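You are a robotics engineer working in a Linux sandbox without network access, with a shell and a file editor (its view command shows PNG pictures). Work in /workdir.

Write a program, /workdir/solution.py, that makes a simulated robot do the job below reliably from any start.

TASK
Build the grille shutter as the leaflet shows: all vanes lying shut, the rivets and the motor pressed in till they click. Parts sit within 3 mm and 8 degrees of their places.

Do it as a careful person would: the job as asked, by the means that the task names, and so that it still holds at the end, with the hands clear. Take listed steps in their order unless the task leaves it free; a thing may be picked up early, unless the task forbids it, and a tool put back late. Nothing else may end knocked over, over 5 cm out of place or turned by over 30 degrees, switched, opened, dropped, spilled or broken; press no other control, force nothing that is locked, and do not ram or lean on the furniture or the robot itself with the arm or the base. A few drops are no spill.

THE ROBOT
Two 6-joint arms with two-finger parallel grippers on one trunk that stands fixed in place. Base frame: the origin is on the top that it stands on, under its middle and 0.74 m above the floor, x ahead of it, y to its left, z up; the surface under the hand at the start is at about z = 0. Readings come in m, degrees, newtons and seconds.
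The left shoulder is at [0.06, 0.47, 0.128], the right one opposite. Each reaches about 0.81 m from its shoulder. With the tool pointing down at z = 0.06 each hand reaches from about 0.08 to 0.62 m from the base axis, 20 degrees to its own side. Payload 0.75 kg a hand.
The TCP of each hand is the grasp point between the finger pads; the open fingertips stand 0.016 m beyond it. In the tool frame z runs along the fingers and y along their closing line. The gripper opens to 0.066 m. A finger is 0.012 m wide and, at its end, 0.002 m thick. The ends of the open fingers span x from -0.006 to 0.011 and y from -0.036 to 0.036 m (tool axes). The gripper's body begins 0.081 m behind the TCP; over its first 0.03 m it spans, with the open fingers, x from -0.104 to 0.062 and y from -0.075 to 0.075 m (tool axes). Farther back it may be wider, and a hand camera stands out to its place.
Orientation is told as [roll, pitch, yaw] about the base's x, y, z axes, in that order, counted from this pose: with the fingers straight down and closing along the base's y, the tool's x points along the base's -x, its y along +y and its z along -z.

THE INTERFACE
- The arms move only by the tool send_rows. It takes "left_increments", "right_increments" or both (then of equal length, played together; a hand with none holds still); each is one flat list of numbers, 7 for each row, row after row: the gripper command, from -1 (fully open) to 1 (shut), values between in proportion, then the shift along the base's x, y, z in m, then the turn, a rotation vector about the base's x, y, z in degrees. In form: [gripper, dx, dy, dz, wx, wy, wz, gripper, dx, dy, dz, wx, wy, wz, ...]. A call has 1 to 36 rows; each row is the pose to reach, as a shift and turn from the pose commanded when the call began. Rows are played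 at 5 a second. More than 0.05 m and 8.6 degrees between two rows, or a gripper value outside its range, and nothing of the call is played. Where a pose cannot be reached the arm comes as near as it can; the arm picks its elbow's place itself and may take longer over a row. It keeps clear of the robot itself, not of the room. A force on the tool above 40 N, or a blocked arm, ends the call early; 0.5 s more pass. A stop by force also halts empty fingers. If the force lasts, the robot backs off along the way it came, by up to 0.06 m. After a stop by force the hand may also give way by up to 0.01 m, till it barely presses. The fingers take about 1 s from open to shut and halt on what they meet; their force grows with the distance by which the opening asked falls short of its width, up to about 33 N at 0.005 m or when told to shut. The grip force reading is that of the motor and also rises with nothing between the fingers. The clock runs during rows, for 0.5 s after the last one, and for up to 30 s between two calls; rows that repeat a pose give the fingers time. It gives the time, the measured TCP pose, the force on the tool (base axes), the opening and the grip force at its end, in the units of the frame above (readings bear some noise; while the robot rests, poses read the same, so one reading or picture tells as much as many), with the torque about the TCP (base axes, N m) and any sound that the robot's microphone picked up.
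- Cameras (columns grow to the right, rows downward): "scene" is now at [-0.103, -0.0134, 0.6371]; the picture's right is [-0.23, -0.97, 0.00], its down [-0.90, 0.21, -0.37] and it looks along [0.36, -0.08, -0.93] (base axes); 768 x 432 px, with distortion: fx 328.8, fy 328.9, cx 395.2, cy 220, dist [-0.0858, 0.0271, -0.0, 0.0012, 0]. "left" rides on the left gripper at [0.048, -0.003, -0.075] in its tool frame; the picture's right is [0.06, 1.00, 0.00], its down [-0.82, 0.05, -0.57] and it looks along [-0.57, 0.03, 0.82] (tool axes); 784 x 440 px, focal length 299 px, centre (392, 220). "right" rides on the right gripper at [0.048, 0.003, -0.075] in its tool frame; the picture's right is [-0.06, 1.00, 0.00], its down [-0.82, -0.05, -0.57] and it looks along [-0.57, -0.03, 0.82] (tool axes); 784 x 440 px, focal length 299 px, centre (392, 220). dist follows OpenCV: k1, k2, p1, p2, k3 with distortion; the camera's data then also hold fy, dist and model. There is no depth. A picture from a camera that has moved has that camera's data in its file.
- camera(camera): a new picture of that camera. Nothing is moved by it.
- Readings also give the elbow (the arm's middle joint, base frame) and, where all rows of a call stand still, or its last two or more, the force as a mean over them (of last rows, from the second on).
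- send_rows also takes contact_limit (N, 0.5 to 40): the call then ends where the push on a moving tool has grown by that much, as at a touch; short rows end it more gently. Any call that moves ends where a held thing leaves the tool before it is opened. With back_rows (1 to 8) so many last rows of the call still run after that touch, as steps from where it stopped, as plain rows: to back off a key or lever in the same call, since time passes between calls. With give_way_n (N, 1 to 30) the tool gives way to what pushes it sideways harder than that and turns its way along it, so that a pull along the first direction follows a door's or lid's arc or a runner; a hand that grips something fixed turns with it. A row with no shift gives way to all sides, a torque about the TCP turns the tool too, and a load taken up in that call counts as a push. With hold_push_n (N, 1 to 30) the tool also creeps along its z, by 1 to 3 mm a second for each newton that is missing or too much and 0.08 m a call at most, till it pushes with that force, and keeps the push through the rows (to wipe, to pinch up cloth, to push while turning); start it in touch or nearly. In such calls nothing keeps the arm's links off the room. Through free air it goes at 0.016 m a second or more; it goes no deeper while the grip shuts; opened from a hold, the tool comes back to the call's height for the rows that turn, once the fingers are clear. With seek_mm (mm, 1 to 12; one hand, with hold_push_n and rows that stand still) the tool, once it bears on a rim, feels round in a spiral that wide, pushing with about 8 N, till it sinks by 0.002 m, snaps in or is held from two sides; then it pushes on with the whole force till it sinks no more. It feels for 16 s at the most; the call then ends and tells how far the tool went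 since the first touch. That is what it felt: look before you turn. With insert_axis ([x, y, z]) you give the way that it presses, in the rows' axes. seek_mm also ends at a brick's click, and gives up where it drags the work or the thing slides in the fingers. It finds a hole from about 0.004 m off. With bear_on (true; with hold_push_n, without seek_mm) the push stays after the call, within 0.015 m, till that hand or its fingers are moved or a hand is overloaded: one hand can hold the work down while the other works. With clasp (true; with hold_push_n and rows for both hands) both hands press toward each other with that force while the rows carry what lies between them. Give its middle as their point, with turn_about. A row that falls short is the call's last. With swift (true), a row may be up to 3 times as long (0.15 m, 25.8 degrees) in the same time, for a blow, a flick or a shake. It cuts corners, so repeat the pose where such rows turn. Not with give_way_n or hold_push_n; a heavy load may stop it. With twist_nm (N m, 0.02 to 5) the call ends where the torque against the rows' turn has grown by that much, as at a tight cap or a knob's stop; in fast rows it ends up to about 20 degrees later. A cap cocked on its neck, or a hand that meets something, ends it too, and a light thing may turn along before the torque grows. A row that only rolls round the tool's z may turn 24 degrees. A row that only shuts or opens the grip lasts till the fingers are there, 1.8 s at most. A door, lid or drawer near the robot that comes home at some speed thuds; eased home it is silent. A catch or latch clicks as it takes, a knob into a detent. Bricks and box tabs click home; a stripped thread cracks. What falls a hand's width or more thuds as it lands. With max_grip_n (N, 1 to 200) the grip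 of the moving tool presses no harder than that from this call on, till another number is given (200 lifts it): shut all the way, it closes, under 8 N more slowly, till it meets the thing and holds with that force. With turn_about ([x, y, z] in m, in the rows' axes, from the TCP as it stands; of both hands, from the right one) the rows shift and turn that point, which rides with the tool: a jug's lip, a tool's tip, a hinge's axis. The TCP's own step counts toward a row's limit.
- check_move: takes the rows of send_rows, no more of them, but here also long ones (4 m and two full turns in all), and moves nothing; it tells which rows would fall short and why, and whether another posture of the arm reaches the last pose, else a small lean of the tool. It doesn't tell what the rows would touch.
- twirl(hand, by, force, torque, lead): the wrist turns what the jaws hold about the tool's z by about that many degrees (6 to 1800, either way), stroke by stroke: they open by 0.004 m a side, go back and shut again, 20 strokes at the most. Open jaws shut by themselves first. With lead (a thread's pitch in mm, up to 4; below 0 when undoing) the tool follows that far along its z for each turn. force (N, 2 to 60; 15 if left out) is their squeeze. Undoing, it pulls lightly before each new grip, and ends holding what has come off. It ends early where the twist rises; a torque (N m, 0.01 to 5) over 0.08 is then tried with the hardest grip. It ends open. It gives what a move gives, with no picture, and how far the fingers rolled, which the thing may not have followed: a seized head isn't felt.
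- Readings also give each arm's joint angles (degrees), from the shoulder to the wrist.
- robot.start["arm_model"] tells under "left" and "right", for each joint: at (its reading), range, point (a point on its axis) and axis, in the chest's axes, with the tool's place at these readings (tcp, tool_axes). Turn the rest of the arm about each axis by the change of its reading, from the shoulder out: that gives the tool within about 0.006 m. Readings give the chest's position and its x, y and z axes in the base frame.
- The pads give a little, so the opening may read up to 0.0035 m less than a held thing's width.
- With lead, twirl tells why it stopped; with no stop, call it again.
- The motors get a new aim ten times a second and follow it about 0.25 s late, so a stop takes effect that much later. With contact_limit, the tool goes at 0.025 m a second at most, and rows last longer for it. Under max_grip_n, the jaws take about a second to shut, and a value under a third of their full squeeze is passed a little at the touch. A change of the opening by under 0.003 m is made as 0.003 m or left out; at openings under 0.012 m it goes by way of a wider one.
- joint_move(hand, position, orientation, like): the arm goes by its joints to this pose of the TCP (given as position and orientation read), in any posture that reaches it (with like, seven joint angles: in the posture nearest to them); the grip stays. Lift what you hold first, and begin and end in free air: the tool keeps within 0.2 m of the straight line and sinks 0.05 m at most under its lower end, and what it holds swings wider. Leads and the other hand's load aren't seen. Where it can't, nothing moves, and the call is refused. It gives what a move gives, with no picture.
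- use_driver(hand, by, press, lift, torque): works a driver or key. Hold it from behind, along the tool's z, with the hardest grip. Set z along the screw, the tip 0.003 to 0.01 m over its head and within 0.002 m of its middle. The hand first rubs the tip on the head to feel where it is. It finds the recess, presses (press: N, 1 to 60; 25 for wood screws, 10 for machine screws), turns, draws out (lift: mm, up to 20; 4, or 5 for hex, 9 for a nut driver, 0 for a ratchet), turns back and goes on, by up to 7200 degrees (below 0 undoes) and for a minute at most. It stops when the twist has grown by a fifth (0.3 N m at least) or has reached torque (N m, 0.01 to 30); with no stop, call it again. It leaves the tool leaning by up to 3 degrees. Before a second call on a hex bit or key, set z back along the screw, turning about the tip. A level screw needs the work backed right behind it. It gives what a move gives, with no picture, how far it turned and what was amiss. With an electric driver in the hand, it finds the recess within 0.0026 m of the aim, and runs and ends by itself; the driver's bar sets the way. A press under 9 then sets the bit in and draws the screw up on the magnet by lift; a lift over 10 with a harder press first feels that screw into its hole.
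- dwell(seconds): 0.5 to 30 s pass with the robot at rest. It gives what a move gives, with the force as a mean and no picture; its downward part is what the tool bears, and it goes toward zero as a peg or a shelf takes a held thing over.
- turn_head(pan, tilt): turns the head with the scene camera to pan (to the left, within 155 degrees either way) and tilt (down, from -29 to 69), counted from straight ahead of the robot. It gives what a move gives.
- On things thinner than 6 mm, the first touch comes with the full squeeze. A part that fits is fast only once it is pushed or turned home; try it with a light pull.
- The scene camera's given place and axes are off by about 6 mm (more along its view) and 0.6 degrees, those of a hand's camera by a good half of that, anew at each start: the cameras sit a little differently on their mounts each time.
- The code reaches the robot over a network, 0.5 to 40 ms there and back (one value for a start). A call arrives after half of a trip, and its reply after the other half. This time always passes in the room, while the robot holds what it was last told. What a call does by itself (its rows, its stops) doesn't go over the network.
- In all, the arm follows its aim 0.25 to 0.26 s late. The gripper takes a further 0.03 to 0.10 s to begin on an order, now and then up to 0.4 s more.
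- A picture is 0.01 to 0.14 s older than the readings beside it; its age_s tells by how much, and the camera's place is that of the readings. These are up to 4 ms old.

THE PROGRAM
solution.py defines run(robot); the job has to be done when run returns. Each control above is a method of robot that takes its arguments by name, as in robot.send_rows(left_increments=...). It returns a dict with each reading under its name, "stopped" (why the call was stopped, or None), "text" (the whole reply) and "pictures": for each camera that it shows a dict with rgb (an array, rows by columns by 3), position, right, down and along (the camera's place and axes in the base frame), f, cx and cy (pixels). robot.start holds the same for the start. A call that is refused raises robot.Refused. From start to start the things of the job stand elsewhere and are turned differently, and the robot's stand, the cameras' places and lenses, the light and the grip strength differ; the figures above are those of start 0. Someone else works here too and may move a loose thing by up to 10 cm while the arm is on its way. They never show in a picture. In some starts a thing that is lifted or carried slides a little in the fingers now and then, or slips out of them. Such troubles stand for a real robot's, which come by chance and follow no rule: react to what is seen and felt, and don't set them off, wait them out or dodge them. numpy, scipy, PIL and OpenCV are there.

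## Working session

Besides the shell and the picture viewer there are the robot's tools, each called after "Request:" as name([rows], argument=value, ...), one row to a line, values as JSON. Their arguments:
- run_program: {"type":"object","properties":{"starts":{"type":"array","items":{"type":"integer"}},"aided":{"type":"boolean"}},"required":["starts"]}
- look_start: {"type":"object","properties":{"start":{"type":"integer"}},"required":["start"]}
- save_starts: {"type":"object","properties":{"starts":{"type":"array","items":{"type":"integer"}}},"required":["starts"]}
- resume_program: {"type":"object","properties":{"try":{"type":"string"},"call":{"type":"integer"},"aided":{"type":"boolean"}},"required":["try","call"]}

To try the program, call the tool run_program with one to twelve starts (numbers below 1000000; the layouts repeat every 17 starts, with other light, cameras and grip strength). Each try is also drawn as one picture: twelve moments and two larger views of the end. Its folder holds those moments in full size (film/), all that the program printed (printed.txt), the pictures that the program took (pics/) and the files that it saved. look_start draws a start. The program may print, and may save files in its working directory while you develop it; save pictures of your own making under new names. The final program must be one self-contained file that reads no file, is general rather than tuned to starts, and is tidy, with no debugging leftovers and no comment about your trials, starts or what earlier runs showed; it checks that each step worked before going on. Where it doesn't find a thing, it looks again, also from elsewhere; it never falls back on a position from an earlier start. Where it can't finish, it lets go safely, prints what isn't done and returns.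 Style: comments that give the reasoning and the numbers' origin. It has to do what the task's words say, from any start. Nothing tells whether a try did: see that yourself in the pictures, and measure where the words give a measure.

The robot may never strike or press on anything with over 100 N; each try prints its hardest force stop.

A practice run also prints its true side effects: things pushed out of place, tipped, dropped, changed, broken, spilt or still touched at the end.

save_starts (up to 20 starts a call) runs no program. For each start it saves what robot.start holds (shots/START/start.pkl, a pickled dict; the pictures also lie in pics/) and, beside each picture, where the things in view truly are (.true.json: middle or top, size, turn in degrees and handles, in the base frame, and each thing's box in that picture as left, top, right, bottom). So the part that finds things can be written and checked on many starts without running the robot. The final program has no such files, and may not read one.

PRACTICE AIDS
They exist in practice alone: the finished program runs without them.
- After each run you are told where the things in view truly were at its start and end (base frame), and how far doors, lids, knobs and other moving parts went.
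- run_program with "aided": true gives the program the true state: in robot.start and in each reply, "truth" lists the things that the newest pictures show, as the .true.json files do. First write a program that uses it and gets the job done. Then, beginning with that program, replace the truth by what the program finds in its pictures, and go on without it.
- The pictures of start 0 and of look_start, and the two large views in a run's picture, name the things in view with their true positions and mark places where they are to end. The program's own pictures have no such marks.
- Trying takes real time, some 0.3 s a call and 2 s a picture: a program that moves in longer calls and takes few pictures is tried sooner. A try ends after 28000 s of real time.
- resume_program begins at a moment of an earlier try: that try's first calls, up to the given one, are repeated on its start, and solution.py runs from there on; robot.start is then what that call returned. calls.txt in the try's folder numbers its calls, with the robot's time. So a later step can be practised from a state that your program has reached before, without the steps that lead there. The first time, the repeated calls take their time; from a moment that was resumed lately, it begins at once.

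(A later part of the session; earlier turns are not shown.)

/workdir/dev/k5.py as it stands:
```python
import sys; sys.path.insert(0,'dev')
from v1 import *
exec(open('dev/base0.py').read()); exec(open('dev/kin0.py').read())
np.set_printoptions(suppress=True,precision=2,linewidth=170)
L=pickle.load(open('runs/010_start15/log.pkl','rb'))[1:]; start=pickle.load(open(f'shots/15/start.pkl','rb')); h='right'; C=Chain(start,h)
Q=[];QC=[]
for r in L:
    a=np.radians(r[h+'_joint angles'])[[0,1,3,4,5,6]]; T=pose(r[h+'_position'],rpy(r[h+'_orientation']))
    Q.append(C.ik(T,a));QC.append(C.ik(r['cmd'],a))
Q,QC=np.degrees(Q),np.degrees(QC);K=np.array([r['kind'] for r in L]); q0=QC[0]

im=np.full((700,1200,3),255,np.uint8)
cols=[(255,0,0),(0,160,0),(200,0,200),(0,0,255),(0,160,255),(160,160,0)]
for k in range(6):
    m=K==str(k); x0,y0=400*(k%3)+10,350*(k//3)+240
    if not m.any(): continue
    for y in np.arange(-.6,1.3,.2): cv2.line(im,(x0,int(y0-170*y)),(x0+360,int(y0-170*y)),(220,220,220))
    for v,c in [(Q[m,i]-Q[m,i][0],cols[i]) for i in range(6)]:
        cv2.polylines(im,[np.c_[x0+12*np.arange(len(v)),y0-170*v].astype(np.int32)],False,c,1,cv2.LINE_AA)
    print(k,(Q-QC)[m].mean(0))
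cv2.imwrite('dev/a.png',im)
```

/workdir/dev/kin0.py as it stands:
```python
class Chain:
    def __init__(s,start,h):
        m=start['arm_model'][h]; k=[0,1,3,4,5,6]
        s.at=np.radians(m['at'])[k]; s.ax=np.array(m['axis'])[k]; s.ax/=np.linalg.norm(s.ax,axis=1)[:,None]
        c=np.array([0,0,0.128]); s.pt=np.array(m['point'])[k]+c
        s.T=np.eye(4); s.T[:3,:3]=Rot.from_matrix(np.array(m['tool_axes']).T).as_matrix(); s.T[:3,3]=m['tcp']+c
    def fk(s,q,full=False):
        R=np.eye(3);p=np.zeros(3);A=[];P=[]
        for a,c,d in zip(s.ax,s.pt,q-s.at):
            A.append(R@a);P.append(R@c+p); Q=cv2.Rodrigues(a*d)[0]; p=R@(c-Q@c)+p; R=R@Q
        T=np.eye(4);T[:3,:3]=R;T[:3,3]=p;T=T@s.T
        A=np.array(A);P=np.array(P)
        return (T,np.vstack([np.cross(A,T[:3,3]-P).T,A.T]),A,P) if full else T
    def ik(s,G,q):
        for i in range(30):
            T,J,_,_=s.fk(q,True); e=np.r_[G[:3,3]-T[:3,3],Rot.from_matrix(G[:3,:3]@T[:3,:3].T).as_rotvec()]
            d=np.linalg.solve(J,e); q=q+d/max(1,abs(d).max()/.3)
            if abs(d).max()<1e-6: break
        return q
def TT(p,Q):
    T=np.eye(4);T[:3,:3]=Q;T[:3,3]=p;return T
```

Request:
run_program(starts=[15])

```text
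start 15: the program ran to its end; ended at 207 s after 188 calls; force stops 0; side effects: none; picture: runs/010_start15/film.png
truly, at the start (base frame, m): shutter frame middle [0.193, -0.017, 0.015], turned -79.0 degrees; drive vane middle [0.239, 0.167, 0.009], turned -89.0 degrees; shutter vane middle [0.234, 0.251, 0.009], turned -83.0 degrees; shutter vane middle [0.01, 0.17, 0.009], turned -86.0 degrees; shutter vane middle [0.029, 0.27, 0.009], turned -72.0 degrees; keeper bar middle [-0.033, -0.167, 0.006], turned -93.0 degrees; keeper bar middle [0.049, -0.308, 0.006], turned -82.0 degrees; push rivet middle [0.188, -0.273, 0.022], turned -100.0 degrees; push rivet middle [0.181, -0.316, 0.022], turned -100.0 degrees; shutter motor middle [0.286, -0.221, 0.018], turned -81.0 degrees; leaflet middle [0.494, 0.054, 0.133], turned -94.0 degrees; rivet holder middle [0.185, -0.294, 0.013], turned -100.0 degrees; parts bin middle [0.49, 0.45, 0.063], turned -93.0 degrees
truly, at the end (base frame, m): shutter frame middle [0.193, -0.017, 0.015], turned -79.0 degrees; drive vane middle [0.239, 0.167, 0.009], turned -89.0 degrees; shutter vane middle [0.234, 0.251, 0.009], turned -83.0 degrees; shutter vane middle [0.01, 0.17, 0.009], turned -86.0 degrees; shutter vane middle [0.029, 0.27, 0.009], turned -72.0 degrees; keeper bar middle [-0.033, -0.167, 0.006], turned -93.0 degrees; keeper bar middle [0.049, -0.308, 0.006], turned -82.0 degrees; push rivet middle [0.188, -0.273, 0.022], turned -100.0 degrees; push rivet middle [0.181, -0.316, 0.022], turned -100.0 degrees; shutter motor middle [0.286, -0.221, 0.018], turned -81.0 degrees; rivet holder middle [0.185, -0.294, 0.013], turned -100.0 degrees; leaflet middle [0.494, 0.054, 0.133], turned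 -94.0 degrees; parts bin middle [0.49, 0.45, 0.063], turned -93.0 degrees
0.6999999999999886
```

```bash
cd /workdir; python dev/k5.py
```

```text
0 [ 0.23 -0.46  1.27 -0.43 -0.68  0.38]
1 [ 0.14 -0.45  1.18 -0.36 -0.62  0.29]
2 [ 0.19 -0.32  1.   -0.61 -0.5   0.44]
3 [ 0.26 -0.17  0.52 -0.73 -0.27  0.86]
4 [ 0.32  0.37  0.21 -0.87 -0.23  1.05]
5 [ 0.12  0.73  0.27 -0.25  0.03  0.17]
```

View /workdir/dev/a.png

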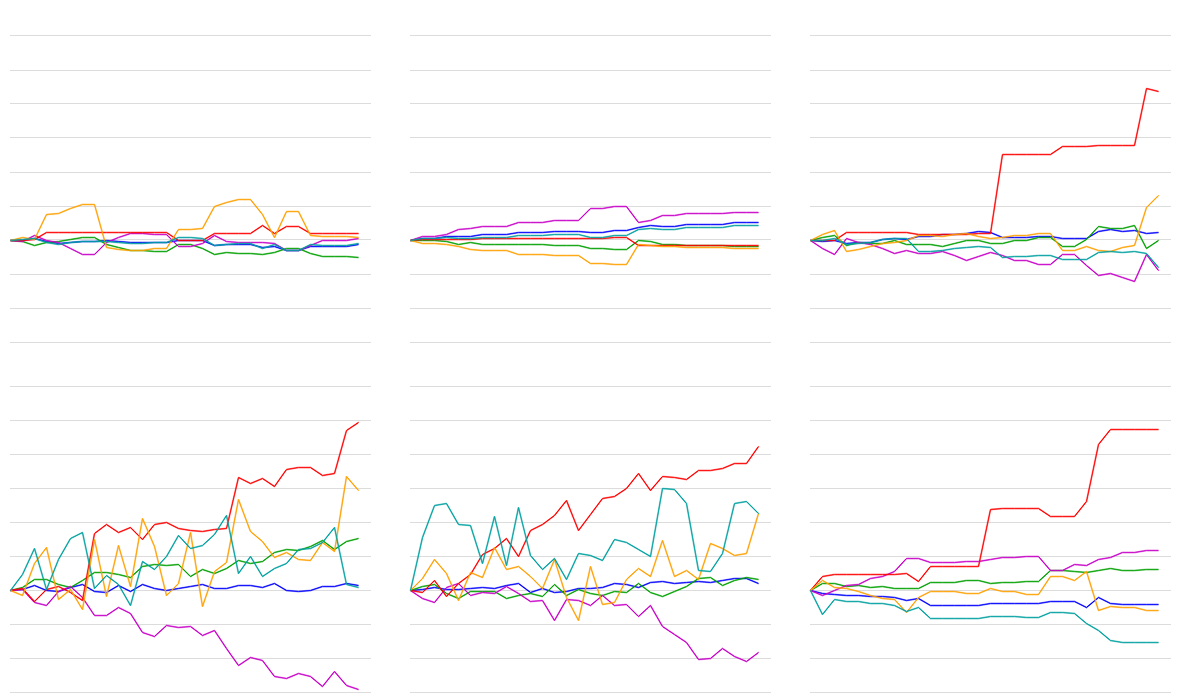

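```bash
cd /workdir && ls -la . dev runs && cat dev/base0.py dev/kin0.py
```

```text
.:
total 36
drwxr-xr-x  7 agent agent 4096 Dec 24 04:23 .
drwxr-xr-x 22 root  root  4096 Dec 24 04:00 ..
drwxr-xr-x  2 agent agent 4096 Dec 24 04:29 dev
drwxr-xr-x  2 agent agent 4096 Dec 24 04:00 pics
drwxr-xr-x 14 agent agent 4096 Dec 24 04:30 runs
drwxr-xr-x 19 agent agent 4096 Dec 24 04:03 shots
-rw-r--r--  1 agent agent 3994 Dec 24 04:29 solution.py
drwxr-xr-x  3 agent agent 4096 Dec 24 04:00 start0

dev:
total 15572
drwxr-xr-x 2 agent agent    4096 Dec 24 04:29 .
drwxr-xr-x 7 agent agent    4096 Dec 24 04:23 ..
-rw-r--r-- 1 agent agent  113601 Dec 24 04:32 a.png
-rw-r--r-- 1 agent agent 3226794 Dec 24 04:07 b.png
-rw-r--r-- 1 agent agent    1532 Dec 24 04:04 base0.py
-rw-r--r-- 1 agent agent 3113165 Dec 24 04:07 c.png
-rw-r--r-- 1 agent agent     693 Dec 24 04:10 crop.py
-rw-r--r-- 1 agent agent    3166 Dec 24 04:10 frame.pkl
-rw-r--r-- 1 agent agent    3324 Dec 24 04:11 frame2.pkl
-rw-r--r-- 1 agent agent    1648 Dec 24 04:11 g_frame.py
-rw-r--r-- 1 agent agent    2196 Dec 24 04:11 g_parts.py
-rw-r--r-- 1 agent agent     788 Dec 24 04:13 k1.py
-rw-r--r-- 1 agent agent  315811 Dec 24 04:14 k12.pkl
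-rw-r--r-- 1 agent agent  315802 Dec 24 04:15 k15.pkl
-rw-r--r-- 1 agent agent    1921 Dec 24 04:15 k2.py
-rw-r--r-- 1 agent agent    1427 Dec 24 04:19 k3.py
-rw-r--r-- 1 agent agent    1138 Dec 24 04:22 k4.py
-rw-r--r-- 1 agent agent    1126 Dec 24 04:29 k5.py
-rw-r--r-- 1 agent agent  315657 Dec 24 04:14 k9.pkl
-rw-r--r-- 1 agent agent    1080 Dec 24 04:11 kin0.py
-rw-r--r-- 1 agent agent 2920387 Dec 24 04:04 m0.png
-rw-r--r-- 1 agent agent 3040262 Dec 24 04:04 m1.png
-rw-r--r-- 1 agent agent 2474424 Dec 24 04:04 m2.png
-rw-r--r-- 1 agent agent     538 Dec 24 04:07 mont.py
-rw-r--r-- 1 agent agent    9130 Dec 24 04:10 v0.py
-rw-r--r-- 1 agent agent    8449 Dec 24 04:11 v1.py

runs:
total 56
drwxr-xr-x 14 agent agent 4096 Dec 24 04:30 .
drwxr-xr-x  7 agent agent 4096 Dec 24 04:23 ..
drwxr-xr-x  3 agent agent 4096 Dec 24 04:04 002_start1
drwxr-xr-x  4 agent agent 4096 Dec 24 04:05 003_start0
drwxr-xr-x  4 agent agent 4096 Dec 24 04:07 004_start0
drwxr-xr-x  4 agent agent 4096 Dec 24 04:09 005_start0
drwxr-xr-x  4 agent agent 4096 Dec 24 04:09 005_start9
drwxr-xr-x  4 agent agent 4096 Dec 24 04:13 006_start12
drwxr-xr-x  4 agent agent 4096 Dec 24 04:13 006_start15
drwxr-xr-x  4 agent agent 4096 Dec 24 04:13 006_start9
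drwxr-xr-x  4 agent agent 4096 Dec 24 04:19 007_start15
drwxr-xr-x  4 agent agent 4096 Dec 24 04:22 008_start15
drwxr-xr-x  4 agent agent 4096 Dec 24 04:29 009_start14
drwxr-xr-x  4 agent agent 4096 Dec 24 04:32 010_start15
import numpy as np, pickle, time, cv2
from scipy.spatial.transform import Rotation as Rot
R0=np.diag([-1.,1.,-1.])
def rpy(o): return Rot.from_euler('xyz',o,degrees=True).as_matrix()@R0
class Rig:
    def __init__(s,robot):
        s.r=robot; s.last=robot.start; s.log=[]; s.n=0
        s.cmd={h:(np.array(s.last[h+'_position']),rpy(s.last[h+'_orientation'])) for h in('left','right')}
        s.g={'left':-1,'right':-1}
    def pose(s,h): return np.array(s.last[h+'_position']),rpy(s.last[h+'_orientation'])
    def go(s,h,p=None,o=None,g=None,step=0.04,hold=0,**kw):
        p0,Q0=s.cmd[h]
        p=p0 if p is None else np.array(p,float); Q=Q0 if o is None else (rpy(o) if np.ndim(o)==1 else o)
        if g is not None: s.g[h]=g
        w=Rot.from_matrix(Q@Q0.T).as_rotvec(degrees=True)
        n=int(max(1,np.ceil(np.linalg.norm(p-p0)/step),np.ceil(np.linalg.norm(w)/8)))
        rows=[[s.g[h],*((p-p0)*k/n),*(w*k/n)] for k in list(range(1,n+1))+[n]*hold]
        s.last=s.r.send_rows(**{h+'_increments':[float(v) for r in rows for v in r]},**kw)
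        s.cmd[h]=(p,Q)
        l=s.last
        print(h,'cmd',np.round(p,4),np.round(Rot.from_matrix(Q@R0).as_euler('xyz',degrees=True),1),'got',l[h+'_position'],l[h+'_orientation'],'F',l[h+'_force'],'w',l[h+'_grip_width'],'q',l[h+'_joint angles'],l['stopped'],list(l.get('pictures',{})))
        return l
    def snap(s,c,tag=''):
        l=s.r.camera(camera=c)
        pickle.dump(dict(l),open(f's{s.n:03d}_{c}{tag}.pkl','wb')); print('snap',s.n,c,tag); s.n+=1
        return l
class Chain:
    def __init__(s,start,h):
        m=start['arm_model'][h]; k=[0,1,3,4,5,6]
        s.at=np.radians(m['at'])[k]; s.ax=np.array(m['axis'])[k]; s.ax/=np.linalg.norm(s.ax,axis=1)[:,None]
        c=np.array([0,0,0.128]); s.pt=np.array(m['point'])[k]+c
        s.T=np.eye(4); s.T[:3,:3]=Rot.from_matrix(np.array(m['tool_axes']).T).as_matrix(); s.T[:3,3]=m['tcp']+c
    def fk(s,q,full=False):
        R=np.eye(3);p=np.zeros(3);A=[];P=[]
        for a,c,d in zip(s.ax,s.pt,q-s.at):
            A.append(R@a);P.append(R@c+p); Q=cv2.Rodrigues(a*d)[0]; p=R@(c-Q@c)+p; R=R@Q
        T=np.eye(4);T[:3,:3]=R;T[:3,3]=p;T=T@s.T
        A=np.array(A);P=np.array(P)
        return (T,np.vstack([np.cross(A,T[:3,3]-P).T,A.T]),A,P) if full else T
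    def ik(s,G,q):
        for i in range(30):
            T,J,_,_=s.fk(q,True); e=np.r_[G[:3,3]-T[:3,3],Rot.from_matrix(G[:3,:3]@T[:3,:3].T).as_rotvec()]
            d=np.linalg.solve(J,e); q=q+d/max(1,abs(d).max()/.3)
            if abs(d).max()<1e-6: break
        return q
def TT(p,Q):
    T=np.eye(4);T[:3,:3]=Q;T[:3,3]=p;return T
```

```bash
cd /workdir && cat dev/v1.py dev/g_frame.py dev/g_parts.py dev/mont.py dev/crop.py
```

```text
import numpy as np, cv2, pickle, glob
from scipy.spatial.transform import Rotation as Rot
def pose(p=(0,0,0),R=np.eye(3)):
    T=np.eye(4); T[:3,:3]=R; T[:3,3]=p; return T
def rv(w): return cv2.Rodrigues(np.asarray(w,float))[0]
def lg(R): return Rot.from_matrix(R).as_rotvec()
def inv(T): return pose(-T[:3,:3].T@T[:3,3],T[:3,:3].T)
def app(T,P): return P@T[:3,:3].T+T[:3,3]
def flat(x,y,yaw,z=0): return pose((x,y,z),rv((0,0,np.radians(yaw))))
def ex(d): return pose(d[:3],rv(d[3:]))
from scipy.spatial import ConvexHull
import itertools
def box(x0,x1,y0,y1,z0,z1): return np.array(list(itertools.product((x0,x1),(y0,y1),(z0,z1))),float)
def lathe(x,y,rings,n=20):
    th=np.arange(n)*2*np.pi/n
    return np.vstack([np.c_[x+r*np.cos(th),y+r*np.sin(th),np.full(n,z)] for z,r in rings])
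class Solid:
    def __init__(s,pieces,step=0.002):
        s.set(pieces); s.planes=[]; s.ball=[]; E=[]; base=0
        for i,v in enumerate(pieces):
            v=v/1000; h=ConvexHull(v); eq=h.equations
            s.planes.append(eq[np.unique(eq.round(5)+0.,axis=0,return_index=True)[1]]); c=v.mean(0); s.ball.append((c,np.linalg.norm(v-c,axis=1).max()))
            for f,nb in enumerate(h.neighbors):
                for k,g in enumerate(nb):
                    if g>f and eq[f,:3]@eq[g,:3]<.9999:
                        a,b=np.delete(h.simplices[f],k); n=max(1,round(np.linalg.norm(v[a]-v[b])/step))
                        E+=[(a+base,b+base,(j+.5)/n,i,*eq[f,:3],*eq[g,:3]) for j in range(n)]
            base+=len(v)
        s.E=np.array(E)
    def set(s,pieces): s.V=np.vstack(pieces)/1000
    def pts(s,F,I=None): return s.V[F[:,0].astype(int)]*(1-F[:,2:3])+s.V[F[:,1].astype(int)]*F[:,2:3]
    def samples(s,eye):
        E=s.E; d=eye-s.pts(E); f1=(d*E[:,4:7]).sum(1)>0; f2=(d*E[:,7:]).sum(1)>0
        E=E[(f1!=f2)|(((E[:,4:7]*E[:,7:]).sum(1)<.8)&f1)]
        T=s.V[E[:,1].astype(int)]-s.V[E[:,0].astype(int)]
        return E[:,:3],T/np.linalg.norm(T,axis=1)[:,None],E[:,3].astype(int)
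    def cast(s,eye,D):
        best=np.full(len(D),np.inf);N=np.zeros((len(D),3));W=np.full(len(D),-1); DD=(D*D).sum(1)
        for i,(eq,(c,r)) in enumerate(zip(s.planes,s.ball)):
            e=c-eye; j=np.flatnonzero(e@e-(D@e)**2/DD<r*r)
            if not len(j): continue
            dn=D[j]@eq[:,:3].T; t=-(eq[:,:3]@eye+eq[:,3])/np.where(dn==0,1e-12,dn)
            tn=np.where(dn<0,t,-np.inf); k=tn.argmax(1); tn=tn.max(1)
            ok=(tn<np.where(dn<0,np.inf,t).min(1))&(tn>0)&(tn<best[j]); j=j[ok]
            best[j]=tn[ok];N[j]=eq[k[ok],:3];W[j]=i
        return best,N,W
class Pic:
    def __init__(s,p,mask=None):
        s.rgb=p['rgb'];s.f=p['f'];s.c=np.array([p['cx'],p['cy']])-0.5
        R=Rot.from_matrix(np.c_[p['right'],p['down'],p['along']]).as_matrix()
        s.T0=pose(p['position'],R); s.T=s.T0.copy()
        s.img=cv2.GaussianBlur(s.rgb.astype(np.float32),(0,0),0.6)
        s.mask=np.ones(s.rgb.shape[:2],np.uint8)
        cv2.fillPoly(s.mask,[np.array(a) for a in ([[0,215],[295,148],[305,190],[205,440],[0,440]],[[784,205],[480,145],[475,190],[545,440],[784,440]])],0)
    def proj(s,C): return s.f*C[...,:2]/C[...,2:]+s.c
    def ray(s,U): return np.c_[(U-s.c)/s.f,np.ones(len(U))]
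def load(run,i):
    f=glob.glob(f'runs/{run}*/s{i:03d}_*.pkl')[0]
    return Pic(list(pickle.load(open(f,'rb'))['pictures'].values())[0])
def edges(pic,S,M,gap=1.6):
    Mi=inv(M);eye=Mi[:3,3]
    F,T,I=S.samples(eye);P=S.pts(F,I);C=app(M,P);U=pic.proj(C)
    h,w=pic.mask.shape
    ok=(C[:,2]>.02)&(U[:,0]>3)&(U[:,0]<w-4)&(U[:,1]>3)&(U[:,1]<h-4)
    ok[ok]=pic.mask[U[ok,1].astype(int),U[ok,0].astype(int)]>0
    ok[ok]=S.cast(eye,P[ok]-eye)[0]>0.998
    F,T,I,P,C,U=[a[ok] for a in(F,T,I,P,C,U)]
    t=pic.proj(C+1e-4*T@M[:3,:3].T)-U; t/=np.linalg.norm(t,axis=1)[:,None]+1e-12; n=np.c_[-t[:,1],t[:,0]]
    h=[S.cast(eye,pic.ray(U+k*n)@Mi[:3,:3].T) for k in(-gap,-.1,.1,gap)]
    def same(a,b,c=0.9): return ((a[2]<0)&(b[2]<0))|((a[1]*b[1]).sum(1)>c)|((a[2]==b[2])&(np.array([len(p)>19 for p in S.planes])[a[2]])&((a[1]*b[1]).sum(1)>.2))
    ok=same(h[0],h[1])&same(h[2],h[3])&(~same(h[1],h[2])|(np.isin(I,getattr(S,'paint',[]))&(h[1][2]!=h[2][2])))
    sil=(h[2][2]<0).astype(int)-(h[1][2]<0)
    return [a[ok] for a in(F,I,U,n,sil)]
def search(pic,U,n,R,pol=None):
    k=np.arange(-R-1.5,R+1.6,0.5); t=np.c_[n[:,1],-n[:,0]]
    pr=0
    for o in(-1,0,1):
        X=(U[:,None]+k[None,:,None]*n[:,None]+o*t[:,None]).astype(np.float32)
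        pr=pr+cv2.remap(pic.img,X[...,0],X[...,1],cv2.INTER_CUBIC,borderMode=cv2.BORDER_REPLICATE)/3
    d=pr[:,2:]-pr[:,:-2]; k=k[1:-1]
    g=np.linalg.norm(d,axis=2)/1.73
    if pol is not None: g=np.where(pol[:,None]!=0,d.mean(2)*pol[:,None],g)
    pk=(g[:,1:-1]>=g[:,2:])&(g[:,1:-1]>g[:,:-2])
    sc=np.where(pk,np.sqrt(np.maximum(g[:,1:-1],0)),0)*np.exp(-.5*(k[1:-1]/R)**2)
    j=sc.argmax(1)+1;r=np.arange(len(U))
    a,b,c=g[r,j-1],g[r,j],g[r,j+1]
    off=k[j]+0.25*(c-a)/np.maximum(2*b-a-c,1e-6)
    return np.clip(off,-R-1,R+1),np.where(sc.max(1)>0,b,0)
def jac(pic,M,P,n):
    C=app(M,P); a=pic.f*np.c_[n,-(n*C[:,:2]).sum(1)/C[:,2]]/C[:,2:]; a=a@M[:3,:3]
    return np.c_[a,np.cross(P,a)]
def fit(pic,S,M,Rs=(10,8,6,4,3,2,2),dark=1):
    for R in Rs:
        F,I,U,n,sil=edges(pic,S,M)
        off,st=search(pic,U,n,R,sil*dark); J=jac(pic,M,S.pts(F,I),n)
        w0=np.clip((st-2)/15,0,1)*np.where((sil!=0)|(R<4),1,.1); d=np.zeros(6)
        for it in range(6):
            w=w0/(1+((off-J@d)/(R/(1+it*1.2)))**2)
            d=np.linalg.solve(J.T@(J*w[:,None])+np.diag([1e4]*3+[1e2]*3),J.T@(w*off))
        M=M@ex(d)
    r=(off-J@d)[w0>.5]
    return M,np.median(abs(r)),len(r)
def coarse(pic,S,M,dark=1,span=44):
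    g=cv2.GaussianBlur(np.sqrt(pic.img[...,2] if dark==1 else pic.img.mean(2)),(0,0),2.5); gy,gx=np.gradient(g); m=np.hypot(gx,gy)+.15; gx/=m;gy/=m; gx*=pic.mask; gy*=pic.mask
    F,I,U,n,sil=edges(pic,S,M); k=sil!=0; P=S.pts(F,I)[k];n=(n*sil[:,None])[k]*(dark or 1); c=P.mean(0)
    d=np.mgrid[-span:span+1:2,-span:span+1:2].reshape(2,-1).T; best=(-1e9,)
    for a in np.radians([-6,-4,-2,0,2,4,6]):
      for sc in (.92,.96,1,1.04,1.08):
        M2=M@pose(c)@pose(R=rv((0,0,a)))@pose(-c); M2[:3,3]+=app(M2,c)*(sc-1)
        X=np.rint(pic.proj(app(M2,P))).astype(int)[None]+d[:,None]
        x=np.clip(X[...,0],0,g.shape[1]-1);y=np.clip(X[...,1],0,g.shape[0]-1)
        v=gx[y,x]*n[:,0]+gy[y,x]*n[:,1]
        s=(v if dark else abs(v)).sum(1); j=s.argmax()
        if s[j]>best[0]: best=(s[j],M2,d[j])
    _,M2,d=best; C=app(M2,c); r=pic.ray((pic.proj(C)+d)[None])[0]
    w=np.cross(C/np.linalg.norm(C),r/np.linalg.norm(r))
    return pose(R=rv(w))@M2
def draw(pic,items,z=2,box=None):
    im=cv2.resize((255*(pic.rgb[...,::-1]/255.)**.6).astype(np.uint8),None,fx=z,fy=z,interpolation=cv2.INTER_CUBIC)
    for S,M in items:
        for u in edges(pic,S,M,.2)[2]: cv2.circle(im,tuple(np.rint(((u+.5)*z-.5)*8).astype(int)),6,(0,0,255),-1,cv2.LINE_AA,3)
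    if box: im=im[box[1]*z:box[3]*z,box[0]*z:box[2]*z]
    return im
def bundle(pics,Ms,make,par,free,dark=1,rounds=(4,3,2,2,1.5),paint=[],intr=False):
    for R in rounds:
        S=Solid(make(**par),0.0015); S.paint=paint; nf=len(free); N=nf+3+6*len(pics); Js=[];os=[];ws=[]
        Sd=[]
        for k in free:
            s2=Solid.__new__(Solid); s2.set(make(**{**par,k:par[k]+.01})); Sd.append(s2)
        for v,(pic,M) in enumerate(zip(pics,Ms)):
            F,I,U,n,sil=edges(pic,S,M); off,st=search(pic,U,n,R,sil*dark); P=S.pts(F,I)
            j=jac(pic,M,P,n); J=np.zeros((len(U),N)); J[:,nf+3+6*v:nf+9+6*v]=j
            for a,s2 in enumerate(Sd): J[:,a]=(j[:,:3]*(s2.pts(F,I)-P)).sum(1)/.01
            J[:,nf]=sil
            x=(U-pic.c)/pic.f
            if intr: J[:,nf+1]=(x*n).sum(1); J[:,nf+2]=pic.f*(x*n).sum(1)*(x*x).sum(1)
            Js.append(J);os.append(off);ws.append(np.clip((st-2)/10,0,1))
        J=np.vstack(Js);off=np.concatenate(os);w0=np.concatenate(ws);d=np.zeros(N)
        for it in range(8):
            w=w0/(1+((off-J@d)/max(.25,R/(1+it*1.2)))**2)
            H=J.T@(J*w[:,None])+np.diag([.3]*nf+[1,1e-3,1]+[1]*(N-nf-3)); d=np.linalg.solve(H,J.T@(w*off))
        for a,k in enumerate(free): par[k]+=d[a]
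        Ms=[M@ex(d[nf+3+6*v:nf+9+6*v]) for v,M in enumerate(Ms)]
    sd=.25*np.sqrt(np.diag(np.linalg.inv(H)))
    print(' '.join(f'{k}={par[k]:.2f}({sd[a]:.2f})' for a,k in enumerate(free)),'| bias,df,k1',d[nf:nf+3].round(4),'med',np.median(abs(off-J@d)[w0>.5]).round(3))
    return Ms,par
import sys; sys.path.insert(0,'dev')
from v1 import *
def make(W,Wi,H,e0,e1,n0,pitch,nw,nt,cz,nz,l0,l1,ly,lz1,px,pp,pr,ph,pr2,ph2,hw,t0,t1,ty,tz,ti0,ti1,tiy,tf,py):
    L=103
    P=[box(-L,-e0,-Wi,Wi,0,H),box(e1,L,-Wi,Wi,0,H)]
    for s in(-1,1):
        P.append(box(-L,L,s*Wi,s*W,0,nz))
        xs=[-L]+[n0+pitch*k+d*nw/2 for k in range(4) for d in(-1,1)]+[L]
        xt=[-L]+[n0+pitch*k+d*nt/2 for k in range(4) for d in(-1,1)]+[L]
        def blk(a,b,c,d): return np.vstack([box(a,b,s*Wi,s*W,nz,cz),box(c,d,s*Wi,s*W,H,H)[::2]])
        for k in range(5):
            a,b,c,d=xs[2*k],xs[2*k+1],xt[2*k],xt[2*k+1]
            if k==2:
                P+=[blk(a,px-hw,c,px-hw),blk(px+hw,b,px+hw,d),box(px-hw,px+hw,s*Wi,s*(py-hw),nz,H),box(px-hw,px+hw,s*(py+hw),s*W,nz,H)]
            else: P.append(blk(a,b,c,d))
        for k in range(4): P.append(box(n0+pitch*k+l0,n0+pitch*k+l1,s*ly,s*Wi,0,lz1))
        for d in(-1,1): P.append(lathe(px+d*pp,s*py,[(H,pr),(ph,pr),(ph2,pr2)]))
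    P+=[box(t0,t1,W,ty,0,tf),box(t0,ti0,W,ty,tf,tz),box(ti1,t1,W,ty,tf,tz),box(ti0,ti1,tiy,ty,tf,tz)]
    return P
par=dict(W=70,Wi=54,H=19.6,e0=89,e1=89,n0=-81,pitch=44,nw=8.4,nt=11.4,cz=17,nz=10,l0=22,l1=36,ly=45,lz1=10,px=-15,pp=44,pr=2.8,ph=25.5,pr2=1.5,ph2=29,hw=3.8,t0=-106.7,t1=-55.3,ty=109.5,tz=9,ti0=-103.7,ti1=-58.3,tiy=106.5,tf=3,py=62)
if __name__=='__main__':
    ids=[0,1,2,3,4,5,6,7,8,9,10,28,29,30,31]
    pics=[load('004',i) for i in ids]; Ms=pickle.load(open('dev/frame.pkl','rb'))[0]
    for M in Ms: M[:3,3]*=44/45
    Ms,par=bundle(pics,Ms,make,par,list(par),rounds=(3,2,2,1.5,1.5),intr=True)
    pickle.dump((Ms,par),open('dev/frame2.pkl','wb'))
import sys; sys.path.insert(0,'dev')
from v1 import *
out=[]
def do(name,make,par,fixed,T,ids,show,paint=[],z=3):
    print(name); pics=[load('004',i) for i in ids]; S=Solid(make(**par)); S.paint=paint; Ms=[]
    for p in pics:
        M,r,n=fit(p,S,coarse(p,S,inv(p.T)@T,dark=0,span=24),dark=0,Rs=(6,4,3,2,2)); Ms.append(M)
    Ms,par=bundle(pics,Ms,make,par,[k for k in par if k not in fixed],dark=0,paint=paint,rounds=(4,3,3,2,2,1.5))
    print([ (np.linalg.norm(M[:3,3])/np.linalg.norm((inv(p.T)@T)[:3,3])).round(3) for p,M in zip(pics,Ms)])
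    S=Solid(make(**par)); S.paint=paint
    for k,b in show: out.append(draw(pics[k],[(S,Ms[k])],2,(b[0],b[1],b[0]+360,b[1]+170)))
def vane(L,rw,rh,bx,bz0,bz1,px,pz,pr,y0,y1):
    return [box(-rw,rw,-L,L,0,rh),box(rw,bx,-L,L,bz0,bz1),lathe(px,pz,[(-y0,pr),(-L,pr)])[:,[0,2,1]],lathe(px,pz,[(L,pr),(y1,pr)])[:,[0,2,1]]]
vp=dict(L=53,rw=6,rh=18,bx=36,bz0=0,bz1=3,px=0,pz=4,pr=3.6,y0=69,y1=83)
do('drive',vane,dict(vp),['y1'],flat(.232,.151,-62)@pose((-.015,-.007,0)),[11,12,13,14,15],[(0,(210,30)),(3,(210,30))])
do('vane',vane,dict(vp,y1=69),['y1'],flat(.253,.254,-95)@pose((-.015,0,0)),[16,17,18],[])
def bar(L,w,h,hp,r1,r2):
    return [box(-L,L,-w,w,0,h)]+[lathe(x,0,[(h-1,r),(h+.02,r)]) for x,r in((-hp,r1),(0,r2),(hp,r1))]
do('bar',bar,dict(L=80,w=8,h=12,hp=44,r1=3.4,r2=4),['L'],flat(-.001,-.259,-102),[25,26,27],[(0,(240,0)),(2,(240,0))],paint=[1,2,3])
def motor(a,b,h,c,cz,cw,cy,c0,c1,la,lb,sw,sh):
    return [np.vstack([box(-a,a,-b,b,sh,h-cz),box(-a+c,a-c,-b+c,b-c,h,h)[::2]]),box(-cw,cw,b,cy,c0,c1),box(-la,la,-lb,lb,h-1,h+.02),box(-a,-sw,-b,b,0,sh),box(sw,a,-b,b,0,sh),box(-sw,sw,0,b,0,sh)]
do('motor',motor,dict(a=22,b=18,h=36,c=1.5,cz=1.5,cw=9,cy=28,c0=18,c1=30,la=17,lb=11,sw=4.5,sh=14),['a'],flat(.32,-.275,-75)@pose((0,-.005,0)),[19,20,21,22],[(0,(210,30)),(1,(210,0)),(2,(210,30)),(3,(210,0))],paint=[1,2])
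def holder(a,b,h,p,r,z1):
    return [box(-a,a,-b,b,0,h)]+[lathe(x,0,[(h,r),(z1,r)]) for x in(-p,p)]
do('holder',holder,dict(a=45,b=22.5,h=26,p=22,r=8,z1=38),['a'],flat(.219,-.306,-112),[23,24,25],[(0,(210,0)),(1,(210,30))],paint=[1,2])
cv2.imwrite('dev/a.png',np.vstack([np.hstack(out[i:i+2]) for i in range(0,len(out),2)]))
import sys,glob,pickle,cv2,numpy as np
run=sys.argv[1]; ids=[int(a) for a in sys.argv[2].split(',')]
ims=[]
for i in ids:
    f=glob.glob(f'runs/{run}*/s{i:03d}_*.pkl')[0]
    p=list(pickle.load(open(f,'rb'))['pictures'].values())[0]
    im=p['rgb'][:,:,::-1].copy()
    im=(255*(im/255.)**0.65).astype(np.uint8)
    im=cv2.resize(im,(784,440))
    cv2.putText(im,str(i),(10,420),0,1,(0,0,255),2); ims.append(im)
if len(ims)%2: ims.append(ims[0]*0)
cv2.imwrite('dev/a.png',np.vstack([np.hstack(ims[i:i+2]) for i in range(0,len(ims),2)]))
import sys,glob,pickle,cv2,numpy as np
def crop(run,i,x,y,w=130,h=100,z=4,lo=0,hi=255,g=.6):
    f=glob.glob(f'runs/{run}*/s{i:03d}_*.pkl')[0]
    im=list(pickle.load(open(f,'rb'))['pictures'].values())[0]['rgb'][y:y+h,x:x+w,::-1]
    im=(255*np.clip((im-lo*1.)/(hi-lo),0,1)**g).astype(np.uint8)
    return cv2.resize(im,None,fx=z,fy=z,interpolation=cv2.INTER_CUBIC)[::-1,::-1]
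if __name__=='__main__':
    r='004'
    a=[crop(r,4,10,0,hi=70),crop(r,4,200,40,hi=70),crop(r,4,330,60,hi=70),crop(r,2,100,20,hi=100),crop(r,2,335,120,hi=100),crop(r,20,330,5),crop(r,22,305,15),crop(r,26,330,20),crop(r,14,20,50,hi=70)]
    cv2.imwrite('dev/a.png',np.vstack([np.hstack(a[i:i+3]) for i in(0,3,6)]))
```

View /workdir/start0/pics/000_scene.png

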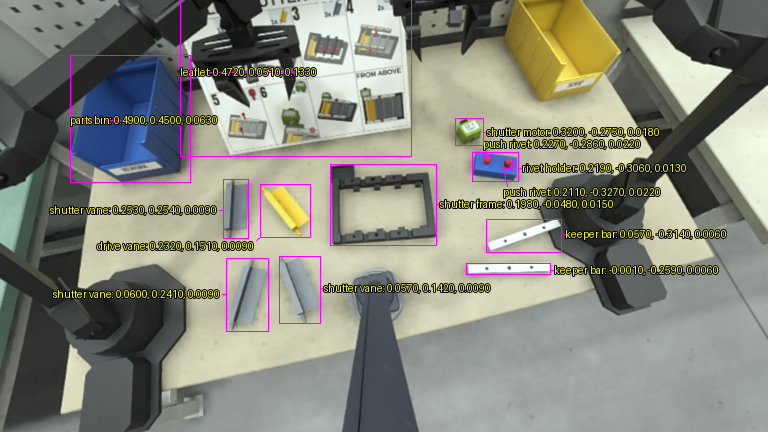

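```bash
cd /workdir && python dev/mont.py 004 0,4,11,16,19,21,23,26 && cat solution.py && ls runs/004_start0 | head -80 && ls runs/003_start0 runs/003_start0/pics
```

```text
import numpy as np, pickle, time, cv2
from scipy.spatial.transform import Rotation as Rot
R0=np.diag([-1.,1.,-1.])
def rpy(o): return Rot.from_euler('xyz',o,degrees=True).as_matrix()@R0
class Rig:
    def __init__(s,robot):
        s.r=robot; s.last=robot.start; s.log=[]; s.n=0
        s.cmd={h:(np.array(s.last[h+'_position']),rpy(s.last[h+'_orientation'])) for h in('left','right')}
        s.g={'left':-1,'right':-1}
    def pose(s,h): return np.array(s.last[h+'_position']),rpy(s.last[h+'_orientation'])
    def go(s,h,p=None,o=None,g=None,step=0.04,hold=0,**kw):
        p0,Q0=s.cmd[h]
        p=p0 if p is None else np.array(p,float); Q=Q0 if o is None else (rpy(o) if np.ndim(o)==1 else o)
        if g is not None: s.g[h]=g
        w=Rot.from_matrix(Q@Q0.T).as_rotvec(degrees=True)
        n=int(max(1,np.ceil(np.linalg.norm(p-p0)/step),np.ceil(np.linalg.norm(w)/8)))
        rows=[[s.g[h],*((p-p0)*k/n),*(w*k/n)] for k in list(range(1,n+1))+[n]*hold]
        s.last=s.r.send_rows(**{h+'_increments':[float(v) for r in rows for v in r]},**kw)
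        s.cmd[h]=(p,Q)
        l=s.last
        s.log.append(dict(l,cmd=TT(p,Q),h=h,kind="go"))
        return l
    def snap(s,c,tag=''):
        l=s.r.camera(camera=c)
        pickle.dump(dict(l),open(f's{s.n:03d}_{c}{tag}.pkl','wb')); s.n+=1
        return l
class Chain:
    def __init__(s,start,h):
        m=start['arm_model'][h]; k=[0,1,3,4,5,6]
        s.at=np.radians(m['at'])[k]; s.ax=np.array(m['axis'])[k]; s.ax/=np.linalg.norm(s.ax,axis=1)[:,None]
        c=np.array([0,0,0.128]); s.pt=np.array(m['point'])[k]+c
        s.T=np.eye(4); s.T[:3,:3]=Rot.from_matrix(np.array(m['tool_axes']).T).as_matrix(); s.T[:3,3]=m['tcp']+c
    def fk(s,q,full=False):
        R=np.eye(3);p=np.zeros(3);A=[];P=[]
        for a,c,d in zip(s.ax,s.pt,q-s.at):
            A.append(R@a);P.append(R@c+p); Q=cv2.Rodrigues(a*d)[0]; p=R@(c-Q@c)+p; R=R@Q
        T=np.eye(4);T[:3,:3]=R;T[:3,3]=p;T=T@s.T
        A=np.array(A);P=np.array(P)
        return (T,np.vstack([np.cross(A,T[:3,3]-P).T,A.T]),A,P) if full else T
    def ik(s,G,q):
        for i in range(30):
            T,J,_,_=s.fk(q,True); e=np.r_[G[:3,3]-T[:3,3],Rot.from_matrix(G[:3,:3]@T[:3,:3].T).as_rotvec()]
            d=np.linalg.solve(J,e); q=q+d/max(1,abs(d).max()/.3)
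            if abs(d).max()<1e-6: break
        return q
def TT(p,Q):
    T=np.eye(4);T[:3,:3]=Q;T[:3,3]=p;return T
def rows(R,h,Ts,kind):
    p0,Q0=R.cmd[h]
    R.last=R.r.send_rows(**{h+'_increments':[float(v) for T in Ts for v in [R.g[h],*(T[:3,3]-p0),*Rot.from_matrix(T[:3,:3]@Q0.T).as_rotvec(degrees=True)]]})
    R.cmd[h]=(Ts[-1][:3,3],Ts[-1][:3,:3]); R.log.append(dict(R.last,cmd=Ts[-1],h=h,kind=kind))


def run(robot):
    R=Rig(robot); rng=np.random.default_rng(1)
    R.go('left',[0.25,0.32,0.25],[0,0,0])
    h='right'; C=Chain(robot.start,h)
    p=np.array([.2,-.05,.08]); o=[0,12,0]
    R.go(h,p,o,hold=2); G=TT(p,rpy(o))
    q0=C.ik(G,np.radians(R.last[h+'_joint angles'])[[0,1,3,4,5,6]])
    amp=np.radians([.8,-1.,1.,.5,.5,.5])*1.5
    def centre(): rows(R,h,[C.fk(q0+amp*(-1)**i*(1-i/16)) for i in range(16)]+[G],'centre')
    E=np.radians(np.eye(6)); ds=np.arange(30)*.04
    centre()
    for d in ds: rows(R,h,[TT(p+[0,0,.0001],rpy(o)),G],'0')
    centre()
    for d in ds: rows(R,h,[G]*3,'1')
    centre()
    for d in ds: rows(R,h,[C.fk(q0+d*E[3])]*4,'2')
    centre()
    for d in ds: rows(R,h,[C.fk(q0+d*E[3]+1.2*E[5]),C.fk(q0+d*E[3])],'3')
    centre()
    for d in ds: rows(R,h,[C.fk(q0+d*E[3]+4*E[5]),C.fk(q0+d*E[3])],'4')
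    centre()
    for d in ds:
        q=q0+d*E[3]; T=C.fk(q)
        try:
            R.last=robot.joint_move(hand=h,position=T[:3,3].tolist(),orientation=Rot.from_matrix(T[:3,:3]@R0).as_euler('xyz',degrees=True).tolist(),like=np.insert(np.degrees(q),2,0).tolist())
            R.log.append(dict(R.last,cmd=T,h=h,kind='5'))
        except robot.Refused as e: print(e); break
    print(R.log[-1]['time']-R.log[-2]['time'])
    pickle.dump(R.log,open('log.pkl','wb'))
calls.txt
film
film.png
pics
printed.txt
r000.pkl
r001.pkl
r002.pkl
r003.pkl
r004.pkl
r005.pkl
r006.pkl
r007.pkl
r008.pkl
r009.pkl
r010.pkl
r011.pkl
r012.pkl
r013.pkl
r014.pkl
r015.pkl
r016.pkl
r017.pkl
r018.pkl
r019.pkl
r020.pkl
r021.pkl
r022.pkl
r023.pkl
r024.pkl
r025.pkl
r026.pkl
r027.pkl
r028.pkl
r029.pkl
r030.pkl
r031.pkl
s000_left.pkl
s001_left.pkl
s002_left.pkl
s003_left.pkl
s004_left.pkl
s005_left.pkl
s006_left.pkl
s007_left.pkl
s008_left.pkl
s009_left.pkl
s010_left.pkl
s011_left.pkl
s012_left.pkl
s013_left.pkl
s014_left.pkl
s015_left.pkl
s016_left.pkl
s017_left.pkl
s018_left.pkl
s019_right.pkl
s020_right.pkl
s021_right.pkl
s022_right.pkl
s023_right.pkl
s024_right.pkl
s025_right.pkl
s026_right.pkl
s027_right.pkl
s028_right.pkl
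s029_right.pkl
s030_right.pkl
s031_right.pkl
solution.py
runs/003_start0:
calls.txt
film
film.png
pics
printed.txt
s000_scene.pkl
s001_scene.pkl
s002_left.pkl
s003_left.pkl
s004_left.pkl
s005_left.pkl
s006_left.pkl
s007_left.pkl
s008_left.pkl
s009_left.pkl
solution.py

runs/003_start0/pics:
000_left.json
000_left.png
000_right.json
000_right.png
000_scene.json
000_scene.png
004_scene.json
004_scene.png
006_scene.json
006_scene.png
008_left.json
008_left.png
010_left.json
010_left.png
012_left.json
012_left.png
014_left.json
014_left.png
018_left.json
018_left.png
021_left.json
021_left.png
023_left.json
023_left.png
025_left.json
025_left.png
```

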